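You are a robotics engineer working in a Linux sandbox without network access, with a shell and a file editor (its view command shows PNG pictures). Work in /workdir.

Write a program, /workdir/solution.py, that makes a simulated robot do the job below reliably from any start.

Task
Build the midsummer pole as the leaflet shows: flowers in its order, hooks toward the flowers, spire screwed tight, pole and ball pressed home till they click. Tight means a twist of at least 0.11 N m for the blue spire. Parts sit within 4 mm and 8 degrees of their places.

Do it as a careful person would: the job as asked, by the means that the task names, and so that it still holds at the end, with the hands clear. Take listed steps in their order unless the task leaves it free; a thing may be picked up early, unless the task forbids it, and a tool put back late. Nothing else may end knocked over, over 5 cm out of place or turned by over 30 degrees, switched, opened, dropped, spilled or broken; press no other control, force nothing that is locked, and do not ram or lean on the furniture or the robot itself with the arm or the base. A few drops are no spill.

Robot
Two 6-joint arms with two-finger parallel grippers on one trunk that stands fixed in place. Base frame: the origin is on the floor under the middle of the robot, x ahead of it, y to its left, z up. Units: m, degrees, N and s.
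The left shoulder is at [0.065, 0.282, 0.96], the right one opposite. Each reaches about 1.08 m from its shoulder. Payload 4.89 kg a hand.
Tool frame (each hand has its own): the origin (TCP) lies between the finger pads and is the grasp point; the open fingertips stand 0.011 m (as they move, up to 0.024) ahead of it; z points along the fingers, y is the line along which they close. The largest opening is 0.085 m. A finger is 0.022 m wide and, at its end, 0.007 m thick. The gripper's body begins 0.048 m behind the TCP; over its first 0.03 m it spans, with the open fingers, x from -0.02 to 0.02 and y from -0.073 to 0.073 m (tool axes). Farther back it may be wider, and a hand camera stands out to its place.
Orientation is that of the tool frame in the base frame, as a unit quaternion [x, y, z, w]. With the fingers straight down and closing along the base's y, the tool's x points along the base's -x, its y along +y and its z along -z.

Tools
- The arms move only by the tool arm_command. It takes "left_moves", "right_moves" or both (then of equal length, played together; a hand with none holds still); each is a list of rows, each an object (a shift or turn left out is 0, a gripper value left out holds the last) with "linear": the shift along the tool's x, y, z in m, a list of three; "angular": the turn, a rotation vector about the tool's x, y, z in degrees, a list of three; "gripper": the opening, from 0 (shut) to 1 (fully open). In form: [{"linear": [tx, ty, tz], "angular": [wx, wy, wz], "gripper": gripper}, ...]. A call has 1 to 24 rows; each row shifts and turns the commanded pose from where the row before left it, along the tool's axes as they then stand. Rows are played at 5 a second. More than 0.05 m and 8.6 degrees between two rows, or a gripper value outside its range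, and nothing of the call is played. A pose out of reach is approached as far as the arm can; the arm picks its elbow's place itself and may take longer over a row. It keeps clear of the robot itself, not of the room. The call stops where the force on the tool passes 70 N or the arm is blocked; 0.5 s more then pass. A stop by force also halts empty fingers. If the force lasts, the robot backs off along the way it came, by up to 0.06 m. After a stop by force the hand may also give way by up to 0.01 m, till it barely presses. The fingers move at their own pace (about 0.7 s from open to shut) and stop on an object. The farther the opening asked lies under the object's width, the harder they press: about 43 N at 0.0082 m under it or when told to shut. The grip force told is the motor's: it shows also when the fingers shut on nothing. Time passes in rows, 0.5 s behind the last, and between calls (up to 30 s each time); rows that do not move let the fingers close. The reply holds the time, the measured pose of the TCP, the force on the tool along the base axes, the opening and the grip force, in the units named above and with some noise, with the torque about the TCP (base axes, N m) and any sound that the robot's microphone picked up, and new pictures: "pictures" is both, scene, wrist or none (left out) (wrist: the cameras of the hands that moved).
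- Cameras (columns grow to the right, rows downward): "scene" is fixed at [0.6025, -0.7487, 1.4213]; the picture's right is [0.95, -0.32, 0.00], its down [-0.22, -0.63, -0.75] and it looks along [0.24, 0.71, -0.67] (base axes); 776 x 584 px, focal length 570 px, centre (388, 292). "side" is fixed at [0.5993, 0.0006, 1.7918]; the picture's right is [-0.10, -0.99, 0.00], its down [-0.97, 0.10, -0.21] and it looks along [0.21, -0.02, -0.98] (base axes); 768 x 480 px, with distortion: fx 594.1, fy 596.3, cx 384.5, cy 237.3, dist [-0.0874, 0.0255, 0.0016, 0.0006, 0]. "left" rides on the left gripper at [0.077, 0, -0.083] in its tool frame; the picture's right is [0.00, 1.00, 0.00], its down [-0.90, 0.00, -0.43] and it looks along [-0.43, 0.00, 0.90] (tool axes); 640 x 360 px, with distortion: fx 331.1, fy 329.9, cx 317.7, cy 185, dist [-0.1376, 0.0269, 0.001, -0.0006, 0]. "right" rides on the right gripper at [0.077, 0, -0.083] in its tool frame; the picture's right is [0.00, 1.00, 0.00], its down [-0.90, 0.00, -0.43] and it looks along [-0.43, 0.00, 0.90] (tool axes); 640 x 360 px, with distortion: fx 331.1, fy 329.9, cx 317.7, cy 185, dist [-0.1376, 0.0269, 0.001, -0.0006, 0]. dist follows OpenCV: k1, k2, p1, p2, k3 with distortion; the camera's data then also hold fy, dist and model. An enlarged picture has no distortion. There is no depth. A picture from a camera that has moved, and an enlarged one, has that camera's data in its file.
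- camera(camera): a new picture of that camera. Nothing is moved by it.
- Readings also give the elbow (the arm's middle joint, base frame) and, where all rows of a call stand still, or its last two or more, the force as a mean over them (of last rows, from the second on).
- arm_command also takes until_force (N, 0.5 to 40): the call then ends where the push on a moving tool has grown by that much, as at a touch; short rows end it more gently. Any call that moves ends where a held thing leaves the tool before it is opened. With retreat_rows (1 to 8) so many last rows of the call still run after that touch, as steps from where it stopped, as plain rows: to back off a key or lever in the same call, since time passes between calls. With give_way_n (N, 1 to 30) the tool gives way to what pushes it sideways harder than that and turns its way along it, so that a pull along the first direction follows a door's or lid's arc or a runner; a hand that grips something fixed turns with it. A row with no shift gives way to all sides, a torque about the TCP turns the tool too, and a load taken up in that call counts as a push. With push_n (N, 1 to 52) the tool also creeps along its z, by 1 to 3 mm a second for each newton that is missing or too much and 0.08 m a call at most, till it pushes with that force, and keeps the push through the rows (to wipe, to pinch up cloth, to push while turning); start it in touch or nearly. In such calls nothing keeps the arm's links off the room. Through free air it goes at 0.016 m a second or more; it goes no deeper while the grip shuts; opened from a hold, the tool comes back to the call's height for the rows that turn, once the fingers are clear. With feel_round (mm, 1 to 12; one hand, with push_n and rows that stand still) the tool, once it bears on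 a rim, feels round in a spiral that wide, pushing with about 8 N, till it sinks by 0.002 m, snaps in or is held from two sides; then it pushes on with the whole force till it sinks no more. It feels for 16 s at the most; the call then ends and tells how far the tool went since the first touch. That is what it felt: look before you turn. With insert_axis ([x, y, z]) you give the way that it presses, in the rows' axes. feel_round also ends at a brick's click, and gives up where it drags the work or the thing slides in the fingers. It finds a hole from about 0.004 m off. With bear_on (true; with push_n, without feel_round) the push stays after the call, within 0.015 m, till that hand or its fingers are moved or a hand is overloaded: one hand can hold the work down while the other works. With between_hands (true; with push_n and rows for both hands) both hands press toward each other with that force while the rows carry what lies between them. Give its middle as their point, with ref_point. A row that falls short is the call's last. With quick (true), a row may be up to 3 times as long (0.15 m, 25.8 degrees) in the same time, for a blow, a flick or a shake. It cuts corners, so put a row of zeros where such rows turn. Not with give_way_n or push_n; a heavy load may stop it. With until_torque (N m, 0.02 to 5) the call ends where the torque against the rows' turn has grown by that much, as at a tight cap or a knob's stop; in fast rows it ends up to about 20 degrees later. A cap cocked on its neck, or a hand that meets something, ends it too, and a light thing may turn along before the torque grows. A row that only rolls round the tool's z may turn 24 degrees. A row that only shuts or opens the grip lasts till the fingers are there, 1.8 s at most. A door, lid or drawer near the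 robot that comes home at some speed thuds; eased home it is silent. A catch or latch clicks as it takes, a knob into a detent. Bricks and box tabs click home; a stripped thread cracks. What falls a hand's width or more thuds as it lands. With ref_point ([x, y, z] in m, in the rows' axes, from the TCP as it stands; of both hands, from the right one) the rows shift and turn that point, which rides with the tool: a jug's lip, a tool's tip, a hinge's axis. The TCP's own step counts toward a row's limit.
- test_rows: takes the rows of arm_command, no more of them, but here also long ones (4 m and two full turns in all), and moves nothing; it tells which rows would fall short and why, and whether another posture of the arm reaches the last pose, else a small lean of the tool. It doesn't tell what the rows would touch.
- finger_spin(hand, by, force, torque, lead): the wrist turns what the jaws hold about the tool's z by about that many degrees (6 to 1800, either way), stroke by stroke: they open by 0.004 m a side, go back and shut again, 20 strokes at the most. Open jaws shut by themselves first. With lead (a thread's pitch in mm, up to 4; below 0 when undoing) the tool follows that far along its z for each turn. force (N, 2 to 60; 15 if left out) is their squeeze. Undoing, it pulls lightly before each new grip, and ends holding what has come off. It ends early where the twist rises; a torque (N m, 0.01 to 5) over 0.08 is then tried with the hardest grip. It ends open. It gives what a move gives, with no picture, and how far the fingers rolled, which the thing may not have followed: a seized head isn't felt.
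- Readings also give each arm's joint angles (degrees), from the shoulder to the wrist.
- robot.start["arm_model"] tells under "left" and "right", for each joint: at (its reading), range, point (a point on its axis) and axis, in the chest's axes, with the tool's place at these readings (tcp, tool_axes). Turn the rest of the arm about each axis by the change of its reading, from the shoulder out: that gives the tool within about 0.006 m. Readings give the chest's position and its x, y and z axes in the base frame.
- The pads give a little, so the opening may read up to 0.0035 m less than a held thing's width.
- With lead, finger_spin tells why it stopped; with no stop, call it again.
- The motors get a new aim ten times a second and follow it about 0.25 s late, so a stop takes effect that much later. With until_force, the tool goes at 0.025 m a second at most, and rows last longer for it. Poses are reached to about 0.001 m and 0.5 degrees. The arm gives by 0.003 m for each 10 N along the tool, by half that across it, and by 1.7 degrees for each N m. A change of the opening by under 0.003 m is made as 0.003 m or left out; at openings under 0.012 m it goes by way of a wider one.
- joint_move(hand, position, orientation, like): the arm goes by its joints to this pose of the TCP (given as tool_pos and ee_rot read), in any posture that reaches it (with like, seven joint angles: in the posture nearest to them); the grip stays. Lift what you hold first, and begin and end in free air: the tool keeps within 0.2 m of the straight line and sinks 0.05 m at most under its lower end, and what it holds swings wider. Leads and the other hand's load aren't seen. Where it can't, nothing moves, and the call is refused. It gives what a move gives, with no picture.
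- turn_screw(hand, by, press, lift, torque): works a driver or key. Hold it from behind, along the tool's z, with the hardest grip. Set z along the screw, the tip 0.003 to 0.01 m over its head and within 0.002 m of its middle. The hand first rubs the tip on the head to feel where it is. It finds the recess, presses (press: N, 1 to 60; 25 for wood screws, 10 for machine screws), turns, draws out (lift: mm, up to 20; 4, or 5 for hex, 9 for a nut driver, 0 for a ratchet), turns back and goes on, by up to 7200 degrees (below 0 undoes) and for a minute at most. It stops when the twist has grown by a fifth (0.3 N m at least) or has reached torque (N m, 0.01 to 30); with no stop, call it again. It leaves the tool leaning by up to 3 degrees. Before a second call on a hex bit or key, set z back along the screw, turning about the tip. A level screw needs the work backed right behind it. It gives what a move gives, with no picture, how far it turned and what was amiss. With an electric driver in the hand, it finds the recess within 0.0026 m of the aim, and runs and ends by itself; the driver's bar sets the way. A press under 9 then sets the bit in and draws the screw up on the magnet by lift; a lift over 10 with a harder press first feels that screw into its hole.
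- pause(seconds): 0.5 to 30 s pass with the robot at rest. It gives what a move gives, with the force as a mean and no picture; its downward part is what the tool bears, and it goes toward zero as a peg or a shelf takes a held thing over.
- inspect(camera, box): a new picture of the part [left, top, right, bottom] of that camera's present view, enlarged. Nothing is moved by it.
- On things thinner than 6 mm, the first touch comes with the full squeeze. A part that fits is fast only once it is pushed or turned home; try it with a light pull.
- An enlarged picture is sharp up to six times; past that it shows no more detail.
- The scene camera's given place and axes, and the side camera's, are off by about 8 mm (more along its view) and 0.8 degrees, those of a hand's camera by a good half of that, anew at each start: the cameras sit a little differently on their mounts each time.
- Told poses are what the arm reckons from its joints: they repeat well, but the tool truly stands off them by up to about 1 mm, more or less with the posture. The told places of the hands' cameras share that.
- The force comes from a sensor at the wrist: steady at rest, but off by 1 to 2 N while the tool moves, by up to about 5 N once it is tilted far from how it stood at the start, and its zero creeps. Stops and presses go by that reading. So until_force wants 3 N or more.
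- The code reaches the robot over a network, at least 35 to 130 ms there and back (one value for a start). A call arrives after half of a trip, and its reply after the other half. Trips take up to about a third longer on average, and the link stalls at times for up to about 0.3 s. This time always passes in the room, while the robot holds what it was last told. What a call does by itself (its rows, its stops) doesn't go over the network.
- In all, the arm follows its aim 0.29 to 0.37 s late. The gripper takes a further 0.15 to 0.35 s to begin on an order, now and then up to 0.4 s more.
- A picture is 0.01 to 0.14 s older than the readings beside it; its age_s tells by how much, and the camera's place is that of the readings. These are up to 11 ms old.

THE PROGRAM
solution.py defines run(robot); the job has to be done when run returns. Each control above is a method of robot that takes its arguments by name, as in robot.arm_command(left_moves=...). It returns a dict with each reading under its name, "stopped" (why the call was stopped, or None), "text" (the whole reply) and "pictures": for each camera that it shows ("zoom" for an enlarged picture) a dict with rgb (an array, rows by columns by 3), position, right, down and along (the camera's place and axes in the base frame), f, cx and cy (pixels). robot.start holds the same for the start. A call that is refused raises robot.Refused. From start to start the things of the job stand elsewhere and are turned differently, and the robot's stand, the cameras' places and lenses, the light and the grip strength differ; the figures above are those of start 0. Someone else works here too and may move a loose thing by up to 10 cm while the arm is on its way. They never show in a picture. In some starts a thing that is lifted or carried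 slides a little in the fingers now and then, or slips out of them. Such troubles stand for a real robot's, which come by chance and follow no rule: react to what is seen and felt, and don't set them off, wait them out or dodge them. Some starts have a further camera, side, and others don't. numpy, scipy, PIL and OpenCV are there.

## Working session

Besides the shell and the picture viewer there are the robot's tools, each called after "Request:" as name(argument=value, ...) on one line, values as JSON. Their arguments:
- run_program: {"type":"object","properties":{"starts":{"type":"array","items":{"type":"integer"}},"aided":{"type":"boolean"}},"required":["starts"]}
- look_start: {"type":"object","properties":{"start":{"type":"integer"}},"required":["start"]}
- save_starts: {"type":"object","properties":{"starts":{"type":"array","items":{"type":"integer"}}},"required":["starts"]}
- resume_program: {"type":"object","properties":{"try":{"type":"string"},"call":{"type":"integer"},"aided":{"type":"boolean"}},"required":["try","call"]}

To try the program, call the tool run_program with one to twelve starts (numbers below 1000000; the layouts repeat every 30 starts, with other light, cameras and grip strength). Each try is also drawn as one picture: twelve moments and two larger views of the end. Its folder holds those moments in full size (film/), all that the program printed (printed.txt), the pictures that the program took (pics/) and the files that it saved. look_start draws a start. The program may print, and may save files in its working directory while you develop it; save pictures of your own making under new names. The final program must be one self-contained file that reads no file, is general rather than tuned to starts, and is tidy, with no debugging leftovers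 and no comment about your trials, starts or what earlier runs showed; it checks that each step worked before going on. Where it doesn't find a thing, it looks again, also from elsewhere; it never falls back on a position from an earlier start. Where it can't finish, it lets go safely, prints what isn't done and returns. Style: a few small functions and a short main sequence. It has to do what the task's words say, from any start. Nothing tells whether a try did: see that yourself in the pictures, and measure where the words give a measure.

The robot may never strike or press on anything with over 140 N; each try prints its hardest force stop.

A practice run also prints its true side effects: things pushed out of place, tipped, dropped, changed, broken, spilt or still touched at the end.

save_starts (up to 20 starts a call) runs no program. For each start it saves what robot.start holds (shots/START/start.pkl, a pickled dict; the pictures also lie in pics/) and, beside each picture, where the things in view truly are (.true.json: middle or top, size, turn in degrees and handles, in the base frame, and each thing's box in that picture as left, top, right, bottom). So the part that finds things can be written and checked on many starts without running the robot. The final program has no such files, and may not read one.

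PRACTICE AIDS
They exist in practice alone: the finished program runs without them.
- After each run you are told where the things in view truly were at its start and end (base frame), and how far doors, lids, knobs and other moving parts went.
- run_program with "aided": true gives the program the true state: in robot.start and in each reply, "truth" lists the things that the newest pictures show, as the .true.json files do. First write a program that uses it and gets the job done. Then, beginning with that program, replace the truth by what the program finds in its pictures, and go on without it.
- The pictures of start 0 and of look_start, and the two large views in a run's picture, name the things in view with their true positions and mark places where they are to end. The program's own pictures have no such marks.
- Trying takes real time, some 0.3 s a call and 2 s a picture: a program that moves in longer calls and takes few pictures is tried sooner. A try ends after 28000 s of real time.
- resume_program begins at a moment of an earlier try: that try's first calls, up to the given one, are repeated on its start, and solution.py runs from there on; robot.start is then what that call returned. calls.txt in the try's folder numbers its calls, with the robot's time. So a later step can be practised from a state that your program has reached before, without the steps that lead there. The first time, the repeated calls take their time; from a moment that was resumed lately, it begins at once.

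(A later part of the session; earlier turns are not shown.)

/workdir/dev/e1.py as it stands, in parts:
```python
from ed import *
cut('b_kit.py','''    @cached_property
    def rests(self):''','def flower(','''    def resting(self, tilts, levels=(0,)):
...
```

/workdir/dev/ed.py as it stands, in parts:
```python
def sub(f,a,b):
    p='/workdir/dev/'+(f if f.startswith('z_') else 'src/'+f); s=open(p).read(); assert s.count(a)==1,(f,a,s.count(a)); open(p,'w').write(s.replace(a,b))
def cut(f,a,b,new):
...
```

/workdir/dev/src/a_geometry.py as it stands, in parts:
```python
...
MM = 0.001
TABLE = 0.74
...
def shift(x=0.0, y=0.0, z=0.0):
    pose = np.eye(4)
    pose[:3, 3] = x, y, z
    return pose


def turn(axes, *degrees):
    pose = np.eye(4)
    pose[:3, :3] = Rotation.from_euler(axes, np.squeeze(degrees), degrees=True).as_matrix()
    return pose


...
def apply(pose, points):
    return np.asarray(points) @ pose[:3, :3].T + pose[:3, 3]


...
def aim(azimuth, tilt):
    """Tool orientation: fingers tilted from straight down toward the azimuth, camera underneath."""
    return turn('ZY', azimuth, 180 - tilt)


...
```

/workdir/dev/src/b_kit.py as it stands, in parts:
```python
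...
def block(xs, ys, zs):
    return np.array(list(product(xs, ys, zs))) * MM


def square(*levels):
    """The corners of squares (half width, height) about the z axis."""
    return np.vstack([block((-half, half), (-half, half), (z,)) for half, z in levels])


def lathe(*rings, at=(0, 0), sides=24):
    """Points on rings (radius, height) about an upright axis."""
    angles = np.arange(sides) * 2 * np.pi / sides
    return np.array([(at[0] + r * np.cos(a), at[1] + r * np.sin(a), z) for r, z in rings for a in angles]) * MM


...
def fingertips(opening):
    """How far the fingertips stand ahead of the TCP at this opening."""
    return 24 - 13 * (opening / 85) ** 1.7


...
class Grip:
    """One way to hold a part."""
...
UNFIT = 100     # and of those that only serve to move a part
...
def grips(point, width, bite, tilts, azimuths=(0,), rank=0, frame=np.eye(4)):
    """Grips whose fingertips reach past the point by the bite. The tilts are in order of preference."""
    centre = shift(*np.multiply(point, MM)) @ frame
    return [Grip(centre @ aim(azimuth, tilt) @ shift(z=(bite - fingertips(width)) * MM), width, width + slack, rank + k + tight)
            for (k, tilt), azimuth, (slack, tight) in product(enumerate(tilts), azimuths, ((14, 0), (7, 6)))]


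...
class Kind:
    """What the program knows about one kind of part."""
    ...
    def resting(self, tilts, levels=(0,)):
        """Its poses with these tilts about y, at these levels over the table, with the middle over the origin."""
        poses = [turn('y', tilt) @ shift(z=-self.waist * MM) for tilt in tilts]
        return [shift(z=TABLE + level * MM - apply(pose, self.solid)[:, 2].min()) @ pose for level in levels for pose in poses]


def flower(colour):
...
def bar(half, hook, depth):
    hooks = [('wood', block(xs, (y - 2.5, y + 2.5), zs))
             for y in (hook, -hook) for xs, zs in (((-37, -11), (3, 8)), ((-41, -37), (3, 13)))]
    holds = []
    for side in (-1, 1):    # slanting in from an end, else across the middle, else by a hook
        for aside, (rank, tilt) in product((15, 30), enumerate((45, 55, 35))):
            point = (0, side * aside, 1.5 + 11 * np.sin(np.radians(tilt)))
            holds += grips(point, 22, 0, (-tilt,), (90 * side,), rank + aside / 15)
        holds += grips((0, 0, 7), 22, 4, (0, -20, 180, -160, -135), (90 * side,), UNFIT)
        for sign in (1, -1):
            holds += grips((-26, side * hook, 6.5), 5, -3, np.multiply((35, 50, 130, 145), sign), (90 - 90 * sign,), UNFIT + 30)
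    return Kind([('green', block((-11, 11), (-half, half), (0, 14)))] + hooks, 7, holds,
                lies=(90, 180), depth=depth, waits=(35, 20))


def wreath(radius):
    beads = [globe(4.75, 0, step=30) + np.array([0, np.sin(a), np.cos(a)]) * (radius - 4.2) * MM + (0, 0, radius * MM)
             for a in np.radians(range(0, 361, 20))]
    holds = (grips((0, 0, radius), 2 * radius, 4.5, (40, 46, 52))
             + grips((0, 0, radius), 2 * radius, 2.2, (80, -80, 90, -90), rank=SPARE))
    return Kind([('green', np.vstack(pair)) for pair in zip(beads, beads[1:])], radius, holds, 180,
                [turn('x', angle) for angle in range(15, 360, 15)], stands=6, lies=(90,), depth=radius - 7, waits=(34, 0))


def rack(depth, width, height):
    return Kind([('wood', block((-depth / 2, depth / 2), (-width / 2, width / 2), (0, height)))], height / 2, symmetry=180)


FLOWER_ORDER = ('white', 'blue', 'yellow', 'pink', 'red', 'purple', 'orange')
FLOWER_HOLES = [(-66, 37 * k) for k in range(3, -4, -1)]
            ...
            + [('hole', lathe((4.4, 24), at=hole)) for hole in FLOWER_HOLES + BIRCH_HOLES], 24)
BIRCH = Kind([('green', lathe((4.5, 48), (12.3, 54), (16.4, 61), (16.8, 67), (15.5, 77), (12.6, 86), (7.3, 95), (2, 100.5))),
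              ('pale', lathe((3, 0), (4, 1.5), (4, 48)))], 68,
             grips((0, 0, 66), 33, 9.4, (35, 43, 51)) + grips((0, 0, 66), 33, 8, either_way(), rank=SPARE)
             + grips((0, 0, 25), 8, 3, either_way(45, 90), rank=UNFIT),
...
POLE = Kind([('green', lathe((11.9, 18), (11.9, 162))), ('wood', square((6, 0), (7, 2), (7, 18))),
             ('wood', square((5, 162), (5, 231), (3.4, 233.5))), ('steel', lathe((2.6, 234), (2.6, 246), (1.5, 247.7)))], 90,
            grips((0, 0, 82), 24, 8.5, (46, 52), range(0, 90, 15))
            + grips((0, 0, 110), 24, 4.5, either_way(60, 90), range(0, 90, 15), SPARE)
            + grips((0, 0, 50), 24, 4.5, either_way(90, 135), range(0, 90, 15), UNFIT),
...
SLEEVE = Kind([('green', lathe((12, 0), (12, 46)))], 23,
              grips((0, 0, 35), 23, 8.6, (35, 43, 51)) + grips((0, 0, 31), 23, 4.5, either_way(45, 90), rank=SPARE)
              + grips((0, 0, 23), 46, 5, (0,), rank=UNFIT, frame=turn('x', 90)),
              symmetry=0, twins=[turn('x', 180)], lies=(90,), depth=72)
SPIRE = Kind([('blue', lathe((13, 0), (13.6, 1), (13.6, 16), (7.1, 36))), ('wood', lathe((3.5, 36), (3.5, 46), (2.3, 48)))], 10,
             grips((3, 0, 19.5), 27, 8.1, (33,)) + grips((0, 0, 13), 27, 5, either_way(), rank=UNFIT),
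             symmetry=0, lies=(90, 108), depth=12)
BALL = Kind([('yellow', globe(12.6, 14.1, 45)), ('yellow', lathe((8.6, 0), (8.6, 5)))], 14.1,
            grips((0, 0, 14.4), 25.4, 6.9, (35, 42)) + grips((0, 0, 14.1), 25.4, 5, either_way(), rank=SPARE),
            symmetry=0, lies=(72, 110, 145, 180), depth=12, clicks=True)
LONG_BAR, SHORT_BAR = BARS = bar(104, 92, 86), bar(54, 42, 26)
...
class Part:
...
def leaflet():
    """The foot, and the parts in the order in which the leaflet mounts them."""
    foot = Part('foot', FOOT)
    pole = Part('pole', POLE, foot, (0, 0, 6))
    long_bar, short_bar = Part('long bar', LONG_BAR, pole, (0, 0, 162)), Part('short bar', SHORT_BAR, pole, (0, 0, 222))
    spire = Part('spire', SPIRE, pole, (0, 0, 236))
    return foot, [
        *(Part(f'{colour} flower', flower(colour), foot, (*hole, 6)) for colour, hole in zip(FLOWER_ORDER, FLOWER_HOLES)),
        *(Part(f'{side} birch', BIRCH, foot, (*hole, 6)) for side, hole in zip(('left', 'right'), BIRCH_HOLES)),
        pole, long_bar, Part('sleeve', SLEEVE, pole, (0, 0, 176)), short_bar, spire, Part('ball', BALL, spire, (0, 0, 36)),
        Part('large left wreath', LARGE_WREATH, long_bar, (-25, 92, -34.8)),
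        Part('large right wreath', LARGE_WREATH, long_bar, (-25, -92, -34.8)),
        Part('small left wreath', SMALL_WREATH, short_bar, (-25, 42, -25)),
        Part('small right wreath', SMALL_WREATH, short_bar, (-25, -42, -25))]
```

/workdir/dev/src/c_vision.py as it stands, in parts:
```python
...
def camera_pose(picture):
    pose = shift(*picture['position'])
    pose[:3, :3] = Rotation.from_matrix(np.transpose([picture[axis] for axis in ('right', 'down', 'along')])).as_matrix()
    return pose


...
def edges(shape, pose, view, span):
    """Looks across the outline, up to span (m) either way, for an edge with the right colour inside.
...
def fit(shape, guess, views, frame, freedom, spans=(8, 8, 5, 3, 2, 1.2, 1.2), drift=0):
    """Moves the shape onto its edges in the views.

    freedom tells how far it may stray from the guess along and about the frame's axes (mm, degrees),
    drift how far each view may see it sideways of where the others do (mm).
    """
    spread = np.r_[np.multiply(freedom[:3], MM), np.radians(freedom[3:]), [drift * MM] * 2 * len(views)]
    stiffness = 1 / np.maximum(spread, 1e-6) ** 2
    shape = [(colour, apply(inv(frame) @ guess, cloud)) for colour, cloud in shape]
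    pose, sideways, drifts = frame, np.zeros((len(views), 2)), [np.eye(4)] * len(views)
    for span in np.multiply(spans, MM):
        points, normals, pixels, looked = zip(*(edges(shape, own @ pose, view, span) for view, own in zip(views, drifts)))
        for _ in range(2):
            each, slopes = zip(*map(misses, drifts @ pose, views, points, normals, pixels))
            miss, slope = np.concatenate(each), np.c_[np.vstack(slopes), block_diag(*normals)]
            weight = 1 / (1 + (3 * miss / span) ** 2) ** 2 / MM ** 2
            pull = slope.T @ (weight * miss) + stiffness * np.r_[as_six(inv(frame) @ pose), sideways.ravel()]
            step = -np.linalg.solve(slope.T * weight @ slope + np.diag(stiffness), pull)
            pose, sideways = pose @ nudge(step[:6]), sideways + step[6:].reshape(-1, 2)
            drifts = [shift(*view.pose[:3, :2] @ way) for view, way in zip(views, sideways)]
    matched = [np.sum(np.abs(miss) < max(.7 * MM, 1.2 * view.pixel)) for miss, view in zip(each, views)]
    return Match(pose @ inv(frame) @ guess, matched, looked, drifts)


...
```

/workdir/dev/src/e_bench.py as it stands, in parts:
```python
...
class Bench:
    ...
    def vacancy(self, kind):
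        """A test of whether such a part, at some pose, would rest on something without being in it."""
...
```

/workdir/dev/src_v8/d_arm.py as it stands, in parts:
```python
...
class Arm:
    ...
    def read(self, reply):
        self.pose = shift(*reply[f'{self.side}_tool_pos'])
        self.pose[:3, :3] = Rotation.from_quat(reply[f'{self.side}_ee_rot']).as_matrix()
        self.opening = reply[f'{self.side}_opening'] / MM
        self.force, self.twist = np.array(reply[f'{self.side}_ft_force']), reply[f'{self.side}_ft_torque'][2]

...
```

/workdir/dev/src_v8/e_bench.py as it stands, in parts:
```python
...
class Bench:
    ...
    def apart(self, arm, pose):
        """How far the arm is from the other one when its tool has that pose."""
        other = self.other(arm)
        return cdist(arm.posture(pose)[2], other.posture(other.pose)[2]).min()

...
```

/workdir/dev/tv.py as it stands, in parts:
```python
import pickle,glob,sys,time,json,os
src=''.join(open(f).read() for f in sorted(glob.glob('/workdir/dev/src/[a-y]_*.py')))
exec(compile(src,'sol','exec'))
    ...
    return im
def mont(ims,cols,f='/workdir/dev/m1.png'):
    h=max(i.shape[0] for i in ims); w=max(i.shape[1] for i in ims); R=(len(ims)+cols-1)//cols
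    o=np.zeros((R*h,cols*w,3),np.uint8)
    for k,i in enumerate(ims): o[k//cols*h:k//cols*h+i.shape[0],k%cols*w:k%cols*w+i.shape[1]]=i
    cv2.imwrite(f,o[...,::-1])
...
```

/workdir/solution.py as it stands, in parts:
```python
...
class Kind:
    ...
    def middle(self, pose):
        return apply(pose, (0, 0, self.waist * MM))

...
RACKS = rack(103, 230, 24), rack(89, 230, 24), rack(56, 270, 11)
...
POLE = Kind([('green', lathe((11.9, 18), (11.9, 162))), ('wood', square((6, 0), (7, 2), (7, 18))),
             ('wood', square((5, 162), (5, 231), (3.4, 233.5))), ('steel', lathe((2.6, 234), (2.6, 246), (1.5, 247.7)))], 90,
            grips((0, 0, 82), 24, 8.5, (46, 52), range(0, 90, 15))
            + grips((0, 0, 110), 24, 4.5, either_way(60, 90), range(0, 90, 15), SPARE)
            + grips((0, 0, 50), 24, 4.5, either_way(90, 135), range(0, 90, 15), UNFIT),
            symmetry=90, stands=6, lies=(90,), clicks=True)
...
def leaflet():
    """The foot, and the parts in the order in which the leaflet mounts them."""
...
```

```bash
cd /workdir/dev; cp -r src src_v9; cat ed.py; cat > /tmp/w.py <<'EOF'
import sys; sys.path.insert(0,'/workdir/dev')
import os; os.chdir('/workdir/dev/src')
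def sub(f,a,b):
    s=open(f).read(); assert s.count(a)==1,(f,a,s.count(a)); open(f,'w').write(s.replace(a,b))
sub('b_kit.py',"""            for (k, tilt), azimuth, (slack, tight) in product(enumerate(tilts), azimuths, ((14, 0), (7, 6)))]""","""            for (k, tilt), azimuth, (slack, tight) in product(enumerate(tilts), azimuths, ((14, 0), (7, 6)))]""")
sub('b_kit.py',"""    return [Grip(centre @ aim(azimuth, tilt) @ shift(z=(bite - fingertips(width)) * MM), width, width + slack, rank + k + tight)
""","""    reach = shift(z=(bite - fingertips(width)) * MM)
    return [Grip(centre @ aim(azimuth, tilt) @ reach, width, width + slack, rank + k + tight)
""")
sub('b_kit.py',"""        return [shift(z=TABLE + level * MM - apply(pose, self.solid)[:, 2].min()) @ pose for level in levels for pose in poses]
""","""        return [shift(z=TABLE + level * MM - apply(pose, self.solid)[:, 2].min()) @ pose
                for level in levels for pose in poses]
""")
sub('b_kit.py',"""            holds += grips((-26, side * hook, 6.5), 5, -3, np.multiply((35, 50, 130, 145), sign), (90 - 90 * sign,), UNFIT + 30)
""","""            tilts = np.multiply((35, 50, 130, 145), sign)
            holds += grips((-26, side * hook, 6.5), 5, -3, tilts, (90 - 90 * sign,), UNFIT + 30)
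""")
sub('b_kit.py',"""                [turn('x', angle) for angle in range(15, 360, 15)], stands=6, lies=(90,), depth=radius - 7, waits=(34, 0))
""","""                [turn('x', angle) for angle in range(15, 360, 15)],
                stands=6, lies=(90,), depth=radius - 7, waits=(34, 0))
""")
sub('b_kit.py',"""    return Kind([('wood', block((-depth / 2, depth / 2), (-width / 2, width / 2), (0, height)))], height / 2, symmetry=180)
""","""    corners = block((-depth / 2, depth / 2), (-width / 2, width / 2), (0, height))
    return Kind([('wood', corners)], height / 2, symmetry=180)
""")
sub('b_kit.py',"""BIRCH = Kind([('green', lathe((4.5, 48), (12.3, 54), (16.4, 61), (16.8, 67), (15.5, 77), (12.6, 86), (7.3, 95), (2, 100.5))),
""","""BIRCH = Kind([('green', lathe((4.5, 48), (12.3, 54), (16.4, 61), (16.8, 67), (15.5, 77), (12.6, 86), (7.3, 95),
                              (2, 100.5))),
""")
sub('b_kit.py',"""             ('wood', square((5, 162), (5, 231), (3.4, 233.5))), ('steel', lathe((2.6, 234), (2.6, 246), (1.5, 247.7)))], 90,
""","""             ('wood', square((5, 162), (5, 231), (3.4, 233.5))),
             ('steel', lathe((2.6, 234), (2.6, 246), (1.5, 247.7)))], 90,
""")
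sub('b_kit.py',"""SPIRE = Kind([('blue', lathe((13, 0), (13.6, 1), (13.6, 16), (7.1, 36))), ('wood', lathe((3.5, 36), (3.5, 46), (2.3, 48)))], 10,
""","""SPIRE = Kind([('blue', lathe((13, 0), (13.6, 1), (13.6, 16), (7.1, 36))),
              ('wood', lathe((3.5, 36), (3.5, 46), (2.3, 48)))], 10,
""")
sub('b_kit.py',"""    long_bar, short_bar = Part('long bar', LONG_BAR, pole, (0, 0, 162)), Part('short bar', SHORT_BAR, pole, (0, 0, 222))
""","""    long_bar = Part('long bar', LONG_BAR, pole, (0, 0, 162))
    short_bar = Part('short bar', SHORT_BAR, pole, (0, 0, 222))
""")
sub('b_kit.py',"""        *(Part(f'{colour} flower', flower(colour), foot, (*hole, 6)) for colour, hole in zip(FLOWER_ORDER, FLOWER_HOLES)),
""","""        *(Part(f'{hue} flower', flower(hue), foot, (*hole, 6)) for hue, hole in zip(FLOWER_ORDER, FLOWER_HOLES)),
""")
sub('b_kit.py',"""        pole, long_bar, Part('sleeve', SLEEVE, pole, (0, 0, 176)), short_bar, spire, Part('ball', BALL, spire, (0, 0, 36)),
""","""        pole, long_bar, Part('sleeve', SLEEVE, pole, (0, 0, 176)), short_bar,
        spire, Part('ball', BALL, spire, (0, 0, 36)),
""")
sub('c_vision.py',"""    pose[:3, :3] = Rotation.from_matrix(np.transpose([picture[axis] for axis in ('right', 'down', 'along')])).as_matrix()
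""","""    axes = [picture[axis] for axis in ('right', 'down', 'along')]
    pose[:3, :3] = Rotation.from_matrix(np.transpose(axes)).as_matrix()
""")
sub('c_vision.py',"""        points, normals, pixels, looked = zip(*(edges(shape, own @ pose, view, span) for view, own in zip(views, drifts)))
""","""        found = [edges(shape, own @ pose, view, span) for view, own in zip(views, drifts)]
        points, normals, pixels, looked = zip(*found)
""")
EOF
python /tmp/w.py; awk 'length>120{print FILENAME": "FNR": "$0}' src/*.py; tail -c 100 src/e_bench.py | cat -A | tail -4; for f in src/*.py; do echo $f; tail -n 3 $f | cat -A | cut -c1-60; done
```

```text
def sub(f,a,b):
    p='/workdir/dev/'+(f if f.startswith('z_') else 'src/'+f); s=open(p).read(); assert s.count(a)==1,(f,a,s.count(a)); open(p,'w').write(s.replace(a,b))
def cut(f,a,b,new):
    p='/workdir/dev/'+(f if f.startswith('z_') else 'src/'+f); s=open(p).read(); i=s.index(a); j=s.index(b,i+1); open(p,'w').write(s[:i]+new+s[j:])
src/e_bench.py: 97:             if part and self.vacancy(kind)(match.pose) and (kind in RACKS or apart(kind.middle(match.pose), taken, .045)):
src/e_bench.py: 170:     """For each way (an arm and a grip) to hold the part at that pose: what it costs, and the tool's pose on the part."""
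src/e_bench.py: 205:     """The best plan with grips ranked below the limit: to the seat, or to the first of some stopovers that lead there."""
 part.found = None$
        raise Mishap(f'there is no way to take the {part.name}')$
    return best$
src/a_geometry.py
    return [shift(*np.multiply(way, k / rows)) @ start for k
$
$
src/b_kit.py
        Part('small right wreath', SMALL_WREATH, short_bar, 
$
$
src/c_vision.py
    return unpack(values)$
$
$
src/d_arm.py
        return min(gap(points, pose, gripper_boxes(round(ope
$
$
src/e_bench.py
        part.found = None$
        raise Mishap(f'there is no way to take the {part.nam
    return best$
src/f_job.py
    except (Mishap, robot.Refused) as trouble:$
        print(f'Stopped: {trouble}. Not done:', ', '.join(pa
    stand_back(bench)$
```

```bash
cd /workdir/dev; cat > /tmp/w.py <<'EOF'
import sys; sys.path.insert(0,'/workdir/dev')
from ed import *
sub('e_bench.py',"""            if part and self.vacancy(kind)(match.pose) and (kind in RACKS or apart(kind.middle(match.pose), taken, .045)):
""","""            alone = kind in RACKS or apart(kind.middle(match.pose), taken, .045)
            if part and alone and self.vacancy(kind)(match.pose):
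""")
sub('e_bench.py','''"""For each way (an arm and a grip) to hold the part at that pose: what it costs, and the tool's pose on the part."""''','''"""For each way (an arm and a grip) to hold the part at that pose: its cost, and the tool's pose on the part."""''')
sub('e_bench.py','''"""The best plan with grips ranked below the limit: to the seat, or to the first of some stopovers that lead there."""''','''"""The best plan with grips ranked below the limit: to the seat, or to a stopover that leads there."""''')
EOF
python /tmp/w.py; printf '\n\n' >> src/e_bench.py; ./build.sh; cd ..; awk 'length>120{print FILENAME": "FNR": "$0}' solution.py; python -m pyflakes solution.py 2>&1 | head; python -c "
import solution as s
print(len(s.POLE.grips), s.leaflet()[1][0].name)"; md5sum solution.py
```

```text
1233 solution.py
python3.13: No module named pyflakes
192 white flower
194efb34ca3fdbad55fcbb3dbb0f56ac  solution.py
```

Request:
run_program(starts=[60,67,71])

```text
start 60: the program ran to its end; ended at 932 s after 425 calls; force stops 0; side effects: none; picture: runs/033_start60/film.png
truly, at the start (base frame, m): pole foot middle [0.899, -0.052, 0.752], turned -86.0 degrees; long crossbar middle [0.721, -0.335, 0.747], turned -91.0 degrees; large wreath middle [0.704, 0.333, 0.771], turned -87.0 degrees; large wreath middle [0.708, 0.261, 0.771], turned -87.0 degrees; short crossbar middle [0.827, -0.269, 0.747], turned -92.0 degrees; small wreath middle [0.711, 0.189, 0.766], turned -87.0 degrees; small wreath middle [0.715, 0.117, 0.766], turned -87.0 degrees; pole sleeve middle [0.826, -0.376, 0.763], turned -108.0 degrees; white flower middle [0.82, 0.182, 0.775], turned -100.0 degrees; blue flower middle [0.892, 0.257, 0.775], turned -100.0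 degrees; yellow flower middle [0.849, 0.353, 0.775], turned -100.0 degrees; pink flower middle [0.882, 0.2, 0.775], turned -100.0 degrees; red flower middle [0.83, 0.239, 0.775], turned -100.0 degrees; purple flower middle [0.84, 0.296, 0.775], turned -100.0 degrees; orange flower middle [0.902, 0.315, 0.775], turned -100.0 degrees; little birch middle [0.927, -0.262, 0.796], turned -86.0 degrees
truly, at the end (base frame, m): pole foot middle [0.905, -0.056, 0.752], turned -91.0 degrees; long crossbar middle [0.91, -0.056, 0.915], turned -91.0 degrees; large wreath middle [0.902, 0.037, 0.898], turned -94.0 degrees; large wreath middle [0.897, -0.147, 0.898], turned -92.0 degrees; short crossbar middle [0.91, -0.056, 0.975], turned -92.0 degrees; small wreath middle [0.902, -0.013, 0.963], turned -91.0 degrees; small wreath middle [0.9, -0.097, 0.963], turned -92.0 degrees; pole sleeve middle [0.925, -0.056, 0.945], turned -100.0 degrees; white flower middle [0.862, 0.056, 0.775], turned -91.0 degrees; blue flower middle [0.861, 0.019, 0.775], turned -152.0 degrees; yellow flower middle [0.86, -0.018, 0.775], turned -154.0 degrees; pink flower middle [0.86, -0.055, 0.775], turned -150.0 degrees; red flower middle [0.859, -0.092, 0.775], turned -152.0 degrees; purple flower middle [0.858, -0.128, 0.775], turned -151.0 degrees; orange flower middle [0.857, -0.165, 0.775], turned -152.0 degrees; little birch middle [0.948, 0.048, 0.796], turned -71.0 degrees

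start 67: the program ran to its end; ended at 1097 s after 472 calls; force stops 0; side effects: none; picture: runs/033_start67/film.png
truly, at the start (base frame, m): pole foot middle [0.866, -0.047, 0.752], turned -75.0 degrees; long crossbar middle [0.738, -0.378, 0.747], turned -84.0 degrees; large wreath middle [0.717, 0.362, 0.771], turned -83.0 degrees; large wreath middle [0.726, 0.29, 0.771], turned -83.0 degrees; short crossbar middle [0.832, -0.31, 0.747], turned -102.0 degrees; small wreath middle [0.734, 0.219, 0.766], turned -83.0 degrees; small wreath middle [0.743, 0.148, 0.766], turned -83.0 degrees; pole sleeve middle [0.832, -0.426, 0.763], turned -128.0 degrees; white flower middle [0.832, 0.21, 0.775], turned -106.0 degrees; blue flower middle [0.912, 0.278, 0.775], turned -106.0 degrees; yellow flower middle [0.879, 0.378, 0.775], turned -106.0 degrees; pink flower middle [0.896, 0.222, 0.775], turned -106.0 degrees; red flower middle [0.848, 0.266, 0.775], turned -106.0 degrees; purple flower middle [0.863, 0.322, 0.775], turned -106.0 degrees; orange flower middle [0.927, 0.334, 0.775], turned -106.0 degrees; little birch middle [0.983, -0.283, 0.796], turned -91.0 degrees
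truly, at the end (base frame, m): pole foot middle [0.872, -0.046, 0.752], turned -76.0 degrees; long crossbar middle [0.877, -0.045, 0.915], turned -76.0 degrees; large wreath middle [0.846, 0.041, 0.898], turned -77.0 degrees; large wreath middle [0.89, -0.137, 0.898], turned -76.0 degrees; short crossbar middle [0.876, -0.044, 0.975], turned -77.0 degrees; small wreath middle [0.873, -0.088, 0.963], turned -77.0 degrees; small wreath middle [0.857, -0.006, 0.964], turned -77.0 degrees; pole sleeve middle [0.891, -0.042, 0.945], turned -99.0 degrees; white flower middle [0.8, 0.05, 0.775], turned -136.0 degrees; blue flower middle [0.809, 0.014, 0.775], turned -136.0 degrees; yellow flower middle [0.817, -0.021, 0.775], turned 163.0 degrees; pink flower middle [0.827, -0.057, 0.775], turned -135.0 degrees; red flower middle [0.836, -0.093, 0.775], turned -136.0 degrees; purple flower middle [0.846, -0.129, 0.775], turned 164.0 degrees; orange flower middle [0.854, -0.165, 0.775], turned 162.0 degrees; little birch middle [0.936, -0.137, 0.796], turned -77.0 degrees

start 71: the program ran to its end; ended at 959 s after 449 calls; force stops 0; side effects: none; picture: runs/033_start71/film.png
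truly, at the start (base frame, m): pole foot middle [0.844, -0.045, 0.752], turned -95.0 degrees; long crossbar middle [0.713, -0.286, 0.747], turned -85.0 degrees; large wreath middle [0.721, 0.363, 0.771], turned -96.0 degrees; large wreath middle [0.713, 0.292, 0.771], turned -96.0 degrees; short crossbar middle [0.94, -0.312, 0.747], turned -96.0 degrees; small wreath middle [0.705, 0.22, 0.766], turned -96.0 degrees; small wreath middle [0.697, 0.149, 0.766], turned -96.0 degrees; pole sleeve middle [0.799, -0.34, 0.763], turned -70.0 degrees; white flower middle [0.912, 0.167, 0.775], turned -74.0 degrees; blue flower middle [0.943, 0.266, 0.775], turned -74.0 degrees; yellow flower middle [0.864, 0.334, 0.775], turned -74.0 degrees; pink flower middle [0.959, 0.21, 0.775], turned -74.0 degrees; red flower middle [0.896, 0.222, 0.775], turned -74.0 degrees; purple flower middle [0.88, 0.278, 0.775], turned -74.0 degrees; orange flower middle [0.928, 0.322, 0.775], turned -74.0 degrees; little birch middle [1.052, -0.164, 0.796], turned -88.0 degrees
truly, at the end (base frame, m): pole foot middle [0.853, -0.049, 0.752], turned -101.0 degrees; long crossbar middle [0.857, -0.05, 0.915], turned -101.0 degrees; large wreath middle [0.866, 0.042, 0.899], turned -102.0 degrees; large wreath middle [0.83, -0.138, 0.898], turned -101.0 degrees; short crossbar middle [0.857, -0.049, 0.975], turned -101.0 degrees; small wreath middle [0.839, -0.088, 0.964], turned -103.0 degrees; small wreath middle [0.856, -0.006, 0.963], turned -101.0 degrees; pole sleeve middle [0.872, -0.052, 0.945], turned -64.0 degrees; white flower middle [0.829, 0.069, 0.775], turned -101.0 degrees; blue flower middle [0.822, 0.032, 0.775], turned -162.0 degrees; yellow flower middle [0.815, -0.004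, 0.775], turned -160.0 degrees; pink flower middle [0.808, -0.04, 0.775], turned -160.0 degrees; red flower middle [0.801, -0.076, 0.775], turned -161.0 degrees; purple flower middle [0.794, -0.113, 0.775], turned -160.0 degrees; orange flower middle [0.787, -0.15, 0.775], turned -162.0 degrees; little birch middle [0.875, -0.163, 0.796], turned -96.0 degrees
```

View /workdir/runs/033_start67/film.png

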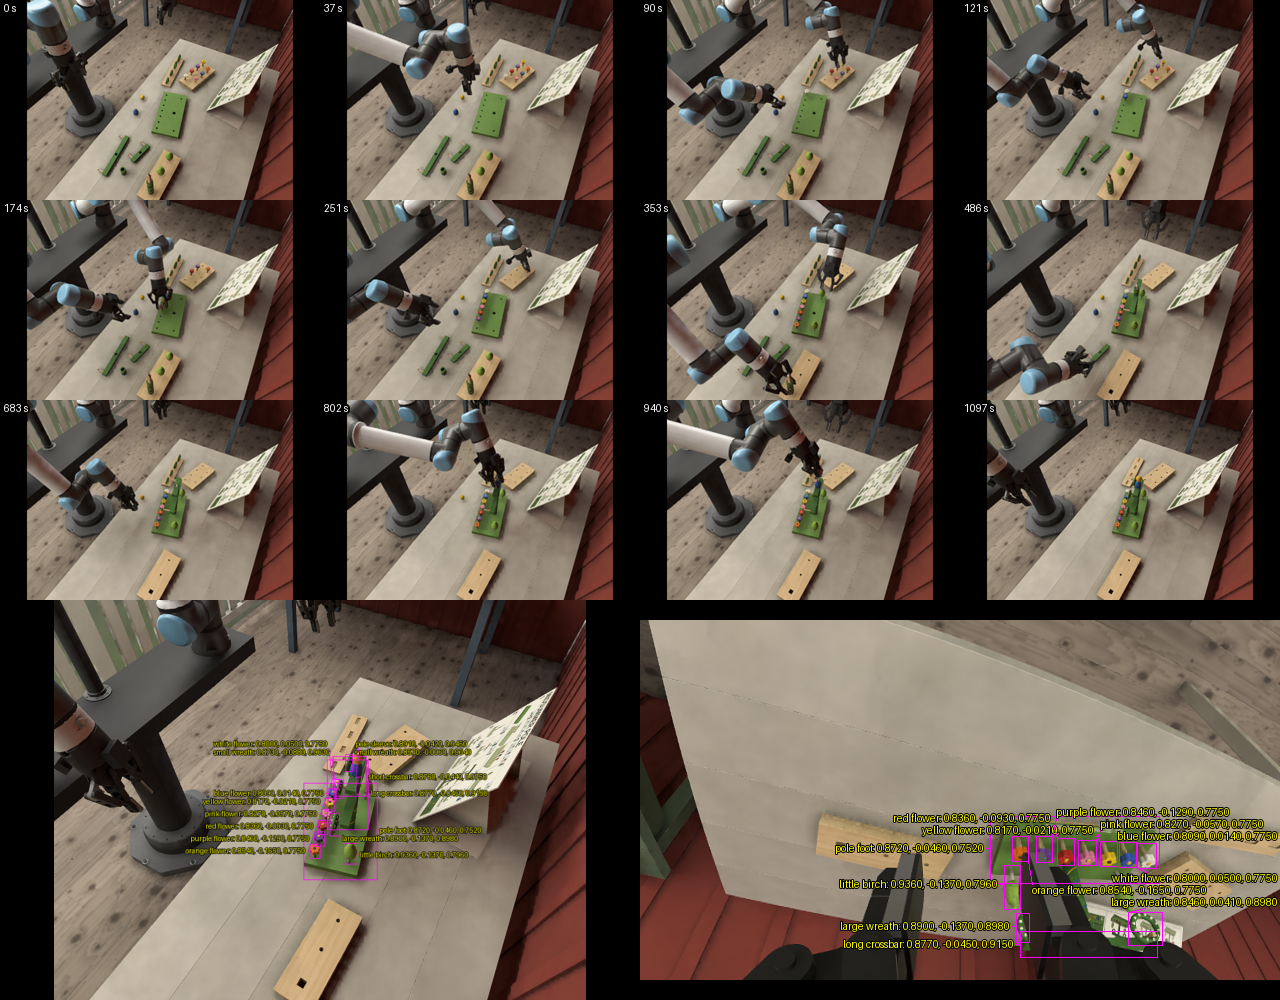

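```bash
cd /workdir/runs; for s in 60 67 71; do echo == $s; cat 033_start$s/printed.txt; ls 033_start$s; done; cat /workdir/dev/ends.py; grep -n -i -E 'snap|crack|thud|click' 033_start67/calls.txt | head; head -5 033_start67/calls.txt
```

```text
== 60
calls.txt
film
film.png
pics
printed.txt
solution.py
== 67
calls.txt
film
film.png
pics
printed.txt
solution.py
== 71
calls.txt
film
film.png
pics
printed.txt
solution.py
import sys,glob,re,numpy as np
def T(l): return float(re.search(r'T=\[(.*?)\]',l)[1].split(',')[2]) if 'T=[' in l else float(re.search(r'Tz=(\S+)',l)[1])
for d in sorted(glob.glob(f'/workdir/runs/{sys.argv[1]}_start*'),key=lambda d:int(d.split('start')[1])):
    L=[l for l in open(d+'/out.txt') if ' t=' in l and ' p=[' in l]; o=[]
    for i,l in enumerate(L):
        if (' screw<' in l or ' stroke<' in l) and 'n=22' in l and 'o=2' in l:
            free=[T(x) for x in L[i+1:i+3] if 'o=3' in x and 'set_fingers' in x]
            o.append((re.search(r'row (\d+)',l)[1]+':' if 'stopped' in l else '')+('%.0f'%(100*(T(L[i+('stopped' in l)])-np.mean(free))) if free else '?'))
    if o: print(d.split('/')[-1],len(o),' '.join(o))
1 3.0 s arm_command
2 3.1 s inspect
3 6.1 s arm_command
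4 6.2 s inspect
5 8.2 s arm_command
```

```bash
cd /workdir/runs; ls 033_start67/film; ls 033_start67/pics | tail -8; ls 033_start67/pics | wc -l; cat > /workdir/dev/last.py <<'EOF'
# last.py RUN : per start, the end scene (crop) and the last two enlarged pictures
import sys,glob,os,cv2,numpy as np
rows=[]
ds=sorted(glob.glob(f'/workdir/runs/{sys.argv[1]}_start*'),key=lambda d:int(d.split('start')[1]))
if len(sys.argv)>2: ds=[d for d in ds if d.split('start')[1] in sys.argv[2:]]
for d in ds:
    z=sorted(glob.glob(d+'/pics/*zoom*.png'),key=lambda p:int(os.path.basename(p).split('_')[0]))[-2:]
    f=sorted(p for p in glob.glob(d+'/film/*') if p[-3:] in('png','jpg'))
    ims=[cv2.imread(p) for p in [f[11]]+z]
    ims=[cv2.resize(i,(int(i.shape[1]*330/i.shape[0]),330)) for i in ims]
    r=np.hstack(ims); cv2.putText(r,d.split('/')[-1],(5,20),0,.6,(255,255,255),2); rows.append(r)
w=max(r.shape[1] for r in rows)
cv2.imwrite('/workdir/dev/m1.png',np.vstack([np.pad(r,((0,4),(0,w-r.shape[1]),(0,0))) for r in rows]))
EOF
python /workdir/dev/last.py 033
```

```text
00_0s.png
01_37s.png
02_90s.png
03_121s.png
04_174s.png
05_251s.png
06_353s.png
07_486s.png
08_683s.png
09_802s.png
10_940s.png
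11_1097s.png
517_zoom.json
517_zoom.png
518_zoom.json
518_zoom.png
523_zoom.json
523_zoom.png
524_zoom.json
524_zoom.png
240
```

View /workdir/dev/m1.png

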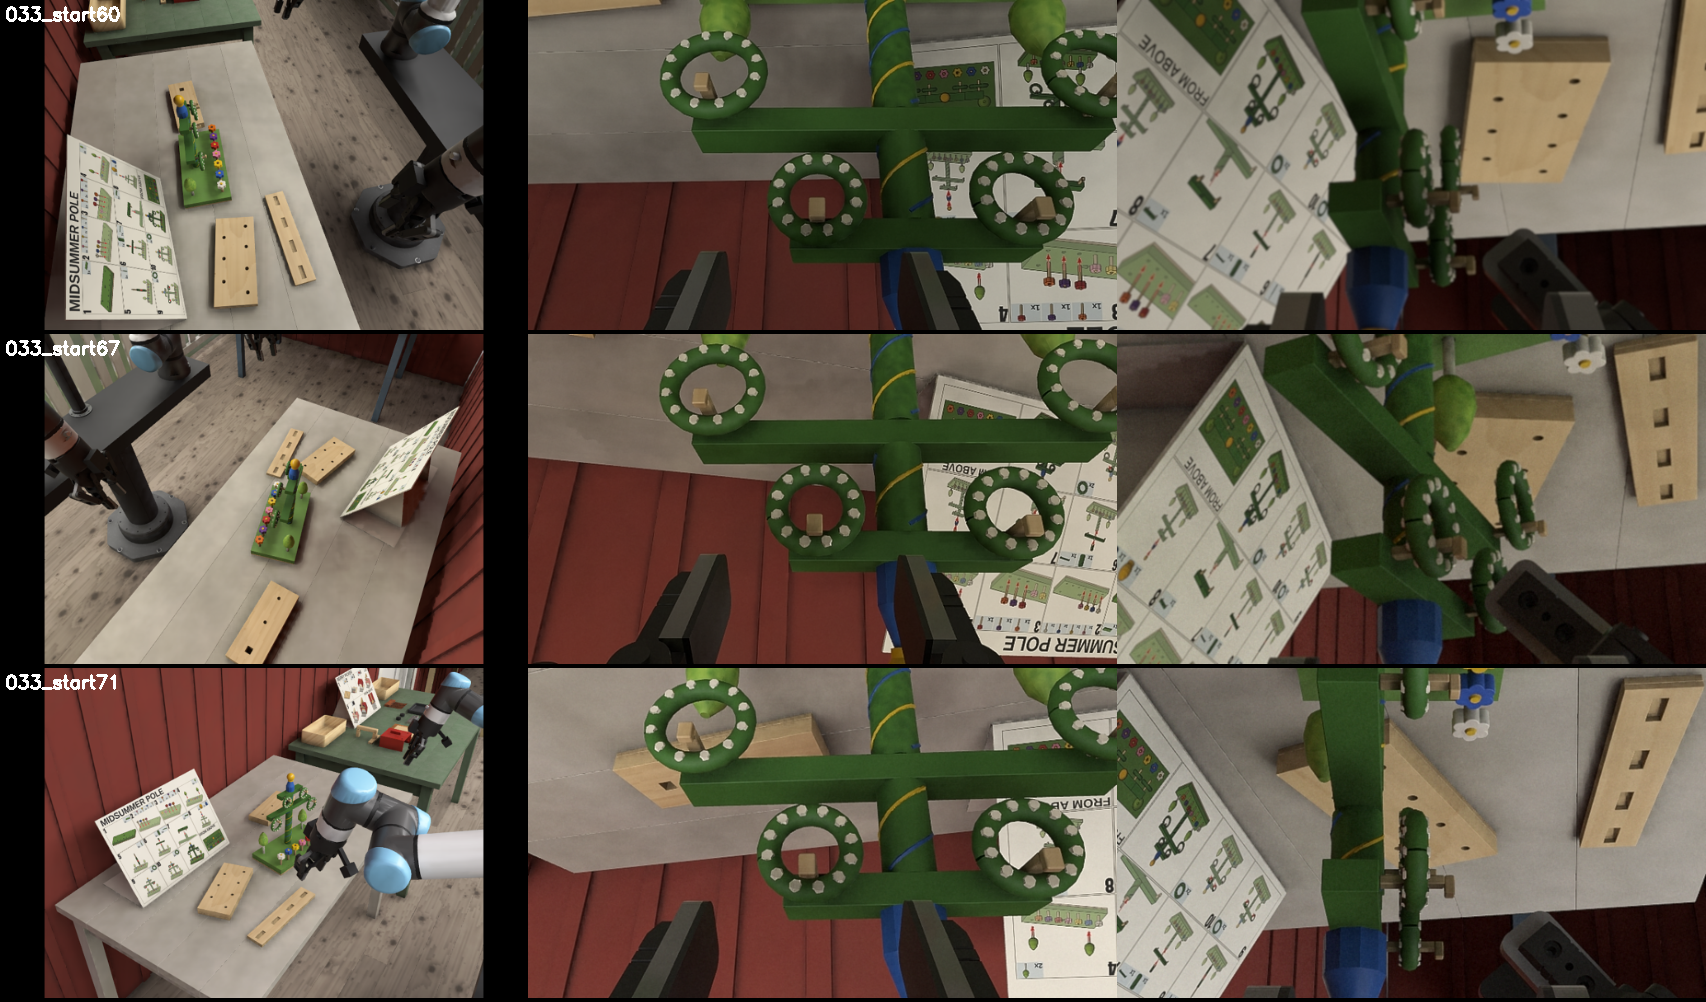

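Request:
run_program(starts=[20,21,22,23,24])

```text
start 20: the program ran to its end; ended at 898 s after 424 calls; force stops 0; side effects: none; picture: runs/034_start20/film.png
truly, at the start (base frame, m): pole foot middle [0.864, -0.033, 0.752], turned -88.0 degrees; long crossbar middle [0.695, -0.352, 0.747], turned -105.0 degrees; large wreath middle [0.723, 0.348, 0.771], turned -104.0 degrees; large wreath middle [0.706, 0.278, 0.771], turned -104.0 degrees; short crossbar middle [0.812, -0.283, 0.747], turned -119.0 degrees; small wreath middle [0.689, 0.208, 0.766], turned -104.0 degrees; small wreath middle [0.672, 0.138, 0.766], turned -104.0 degrees; pole sleeve middle [0.913, -0.303, 0.763], turned -60.0 degrees; white flower middle [0.877, 0.184, 0.775], turned -87.0 degrees; blue flower middle [0.931, 0.273, 0.775], turned -87.0 degrees; yellow flower middle [0.87, 0.358, 0.775], turned -87.0 degrees; pink flower middle [0.934, 0.215, 0.775], turned -87.0 degrees; red flower middle [0.875, 0.242, 0.775], turned -87.0 degrees; purple flower middle [0.872, 0.3, 0.775], turned -87.0 degrees; orange flower middle [0.929, 0.331, 0.775], turned -87.0 degrees; little birch middle [1.056, -0.178, 0.796], turned -100.0 degrees
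truly, at the end (base frame, m): pole foot middle [0.872, -0.034, 0.752], turned -90.0 degrees; long crossbar middle [0.877, -0.034, 0.915], turned -91.0 degrees; large wreath middle [0.868, 0.058, 0.899], turned -91.0 degrees; large wreath middle [0.866, -0.125, 0.898], turned -91.0 degrees; short crossbar middle [0.877, -0.034, 0.975], turned -90.0 degrees; small wreath middle [0.867, 0.009, 0.963], turned -89.0 degrees; small wreath middle [0.867, -0.075, 0.963], turned -90.0 degrees; pole sleeve middle [0.892, -0.034, 0.945], turned -53.0 degrees; white flower middle [0.826, 0.077, 0.775], turned -91.0 degrees; blue flower middle [0.826, 0.04, 0.775], turned -151.0 degrees; yellow flower middle [0.826, 0.003, 0.775], turned -150.0 degrees; pink flower middle [0.826, -0.034, 0.775], turned -149.0 degrees; red flower middle [0.826, -0.071, 0.775], turned -151.0 degrees; purple flower middle [0.826, -0.108, 0.775], turned -149.0 degrees; orange flower middle [0.827, -0.144, 0.775], turned -151.0 degrees; little birch middle [0.911, 0.071, 0.796], turned -99.0 degrees

start 21: the program ran to its end; ended at 929 s after 434 calls; force stops 0; side effects: none; picture: runs/034_start21/film.png
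truly, at the start (base frame, m): pole foot middle [0.869, -0.043, 0.752], turned -80.0 degrees; long crossbar middle [0.715, -0.367, 0.747], turned -68.0 degrees; large wreath middle [0.668, 0.292, 0.771], turned -92.0 degrees; large wreath middle [0.665, 0.221, 0.771], turned -92.0 degrees; short crossbar middle [0.828, -0.314, 0.747], turned -89.0 degrees; small wreath middle [0.662, 0.149, 0.766], turned -92.0 degrees; small wreath middle [0.659, 0.077, 0.766], turned -92.0 degrees; pole sleeve middle [0.847, -0.431, 0.763], turned -110.0 degrees; white flower middle [0.881, 0.154, 0.775], turned -83.0 degrees; blue flower middle [0.928, 0.247, 0.775], turned -83.0 degrees; yellow flower middle [0.86, 0.326, 0.775], turned -83.0 degrees; pink flower middle [0.935, 0.189, 0.775], turned -83.0 degrees; red flower middle [0.874, 0.211, 0.775], turned -83.0 degrees; purple flower middle [0.867, 0.269, 0.775], turned -83.0 degrees; orange flower middle [0.921, 0.304, 0.775], turned -83.0 degrees; little birch middle [0.953, -0.297, 0.796], turned -65.0 degrees
truly, at the end (base frame, m): pole foot middle [0.877, -0.041, 0.752], turned -93.0 degrees; long crossbar middle [0.882, -0.041, 0.915], turned -94.0 degrees; large wreath middle [0.866, -0.134, 0.898], turned -94.0 degrees; large wreath middle [0.88, 0.05, 0.898], turned -94.0 degrees; short crossbar middle [0.882, -0.041, 0.975], turned -95.0 degrees; small wreath middle [0.868, -0.082, 0.963], turned -96.0 degrees; small wreath middle [0.875, 0.002, 0.964], turned -94.0 degrees; pole sleeve middle [0.896, -0.042, 0.945], turned -99.0 degrees; white flower middle [0.838, 0.072, 0.775], turned -92.0 degrees; blue flower middle [0.836, 0.035, 0.775], turned -154.0 degrees; yellow flower middle [0.833, -0.002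, 0.775], turned -154.0 degrees; pink flower middle [0.832, -0.039, 0.775], turned -153.0 degrees; red flower middle [0.83, -0.076, 0.775], turned -154.0 degrees; purple flower middle [0.827, -0.113, 0.775], turned -154.0 degrees; orange flower middle [0.824, -0.149, 0.775], turned -155.0 degrees; little birch middle [0.926, 0.058, 0.796], turned -56.0 degrees

start 22: the program ran to its end; ended at 979 s after 428 calls; force stops 0; side effects: none; picture: runs/034_start22/film.png
truly, at the start (base frame, m): pole foot middle [0.892, -0.05, 0.752], turned -83.0 degrees; long crossbar middle [0.67, -0.24, 0.747], turned -85.0 degrees; large wreath middle [0.661, 0.341, 0.771], turned -86.0 degrees; large wreath middle [0.667, 0.27, 0.771], turned -86.0 degrees; short crossbar middle [0.769, -0.294, 0.747], turned -85.0 degrees; small wreath middle [0.672, 0.198, 0.766], turned -86.0 degrees; small wreath middle [0.678, 0.126, 0.766], turned -86.0 degrees; pole sleeve middle [0.771, -0.388, 0.763], turned -114.0 degrees; white flower middle [0.828, 0.195, 0.775], turned -88.0 degrees; blue flower middle [0.882, 0.284, 0.775], turned -88.0 degrees; yellow flower middle [0.821, 0.368, 0.775], turned -88.0 degrees; pink flower middle [0.885, 0.226, 0.775], turned -88.0 degrees; red flower middle [0.826, 0.253, 0.775], turned -88.0 degrees; purple flower middle [0.823, 0.311, 0.775], turned -88.0 degrees; orange flower middle [0.88, 0.342, 0.775], turned -88.0 degrees; little birch middle [0.95, -0.298, 0.796], turned -71.0 degrees
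truly, at the end (base frame, m): pole foot middle [0.896, -0.051, 0.752], turned -86.0 degrees; long crossbar middle [0.901, -0.051, 0.915], turned -87.0 degrees; large wreath middle [0.896, -0.143, 0.898], turned -88.0 degrees; large wreath middle [0.887, 0.04, 0.898], turned -87.0 degrees; short crossbar middle [0.901, -0.05, 0.975], turned -88.0 degrees; small wreath middle [0.893, -0.092, 0.963], turned -87.0 degrees; small wreath middle [0.889, -0.008, 0.963], turned -87.0 degrees; pole sleeve middle [0.916, -0.05, 0.945], turned -82.0 degrees; white flower middle [0.843, 0.057, 0.775], turned -84.0 degrees; blue flower middle [0.846, 0.02, 0.775], turned -146.0 degrees; yellow flower middle [0.848, -0.017, 0.775], turned -147.0 degrees; pink flower middle [0.851, -0.054, 0.775], turned -145.0 degrees; red flower middle [0.854, -0.092, 0.775], turned -146.0 degrees; purple flower middle [0.856, -0.128, 0.775], turned -146.0 degrees; orange flower middle [0.858, -0.165, 0.775], turned -146.0 degrees; little birch middle [0.933, 0.055, 0.796], turned -52.0 degrees

start 23: the program ran to its end; ended at 1171 s after 471 calls; force stops 0; side effects: none; picture: runs/034_start23/film.png
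truly, at the start (base frame, m): pole foot middle [0.904, -0.039, 0.752], turned -102.0 degrees; long crossbar middle [0.735, -0.331, 0.747], turned -78.0 degrees; large wreath middle [0.736, 0.373, 0.771], turned -67.0 degrees; large wreath middle [0.765, 0.306, 0.771], turned -67.0 degrees; short crossbar middle [0.835, -0.278, 0.747], turned -78.0 degrees; small wreath middle [0.794, 0.24, 0.766], turned -67.0 degrees; small wreath middle [0.822, 0.174, 0.766], turned -67.0 degrees; pole sleeve middle [0.839, -0.385, 0.763], turned -82.0 degrees; white flower middle [0.9, 0.18, 0.775], turned -95.0 degrees; blue flower middle [0.965, 0.262, 0.775], turned -95.0 degrees; yellow flower middle [0.914, 0.354, 0.775], turned -95.0 degrees; pink flower middle [0.96, 0.204, 0.775], turned -95.0 degrees; red flower middle [0.905, 0.238, 0.775], turned -95.0 degrees; purple flower middle [0.91, 0.296, 0.775], turned -95.0 degrees; orange flower middle [0.97, 0.32, 0.775], turned -95.0 degrees; little birch middle [0.943, -0.284, 0.796], turned -93.0 degrees
truly, at the end (base frame, m): pole foot middle [0.905, -0.039, 0.752], turned -105.0 degrees; long crossbar middle [0.91, -0.04, 0.915], turned -106.0 degrees; large wreath middle [0.877, -0.125, 0.898], turned -105.0 degrees; large wreath middle [0.925, 0.05, 0.898], turned -106.0 degrees; short crossbar middle [0.91, -0.041, 0.975], turned -105.0 degrees; small wreath middle [0.911, 0.003, 0.964], turned -105.0 degrees; small wreath middle [0.889, -0.079, 0.963], turned -104.0 degrees; pole sleeve middle [0.924, -0.044, 0.945], turned -65.0 degrees; white flower middle [0.889, 0.08, 0.775], turned -105.0 degrees; blue flower middle [0.879, 0.043, 0.775], turned -46.0 degrees; yellow flower middle [0.87, 0.008, 0.775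], turned -165.0 degrees; pink flower middle [0.861, -0.027, 0.775], turned -164.0 degrees; red flower middle [0.852, -0.064, 0.775], turned -166.0 degrees; purple flower middle [0.843, -0.099, 0.775], turned -166.0 degrees; orange flower middle [0.833, -0.136, 0.775], turned -164.0 degrees; little birch middle [0.97, 0.052, 0.796], turned -77.0 degrees

start 24: the program ran to its end; ended at 983 s after 458 calls; force stops 0; side effects: none; picture: runs/034_start24/film.png
truly, at the start (base frame, m): pole foot middle [0.884, -0.044, 0.752], turned -86.0 degrees; long crossbar middle [0.687, -0.288, 0.747], turned -104.0 degrees; large wreath middle [0.691, 0.4, 0.771], turned -81.0 degrees; large wreath middle [0.703, 0.329, 0.771], turned -81.0 degrees; short crossbar middle [0.884, -0.294, 0.747], turned -123.0 degrees; small wreath middle [0.714, 0.258, 0.766], turned -81.0 degrees; small wreath middle [0.726, 0.187, 0.766], turned -81.0 degrees; pole sleeve middle [0.885, -0.407, 0.763], turned -89.0 degrees; white flower middle [0.852, 0.169, 0.775], turned -82.0 degrees; blue flower middle [0.898, 0.263, 0.775], turned -82.0 degrees; yellow flower middle [0.828, 0.341, 0.775], turned -82.0 degrees; pink flower middle [0.906, 0.206, 0.775], turned -82.0 degrees; red flower middle [0.844, 0.226, 0.775], turned -82.0 degrees; purple flower middle [0.836, 0.283, 0.775], turned -82.0 degrees; orange flower middle [0.889, 0.32, 0.775], turned -82.0 degrees; little birch middle [1.037, -0.167, 0.796], turned -77.0 degrees
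truly, at the end (base frame, m): pole foot middle [0.891, -0.044, 0.752], turned -94.0 degrees; long crossbar middle [0.895, -0.044, 0.915], turned -94.0 degrees; large wreath middle [0.879, -0.135, 0.898], turned -95.0 degrees; large wreath middle [0.892, 0.048, 0.898], turned -96.0 degrees; short crossbar middle [0.896, -0.043, 0.975], turned -95.0 degrees; small wreath middle [0.889, 0.0, 0.963], turned -93.0 degrees; small wreath middle [0.882, -0.084, 0.963], turned -96.0 degrees; pole sleeve middle [0.91, -0.045, 0.945], turned -57.0 degrees; white flower middle [0.853, 0.07, 0.775], turned -94.0 degrees; blue flower middle [0.85, 0.033, 0.775], turned -154.0 degrees; yellow flower middle [0.848, -0.004, 0.775], turned -154.0 degrees; pink flower middle [0.845, -0.04, 0.775], turned -154.0 degrees; red flower middle [0.843, -0.077, 0.775], turned -155.0 degrees; purple flower middle [0.84, -0.114, 0.775], turned -154.0 degrees; orange flower middle [0.837, -0.152, 0.775], turned -154.0 degrees; little birch middle [0.938, 0.059, 0.796], turned -81.0 degrees
```

```bash
cd /workdir/runs; for s in 20 21 22 23 24; do echo == $s; cat 034_start$s/printed.txt; done; python /workdir/dev/last.py 034
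```

```text
== 20
== 21
== 22
== 23
== 24
```

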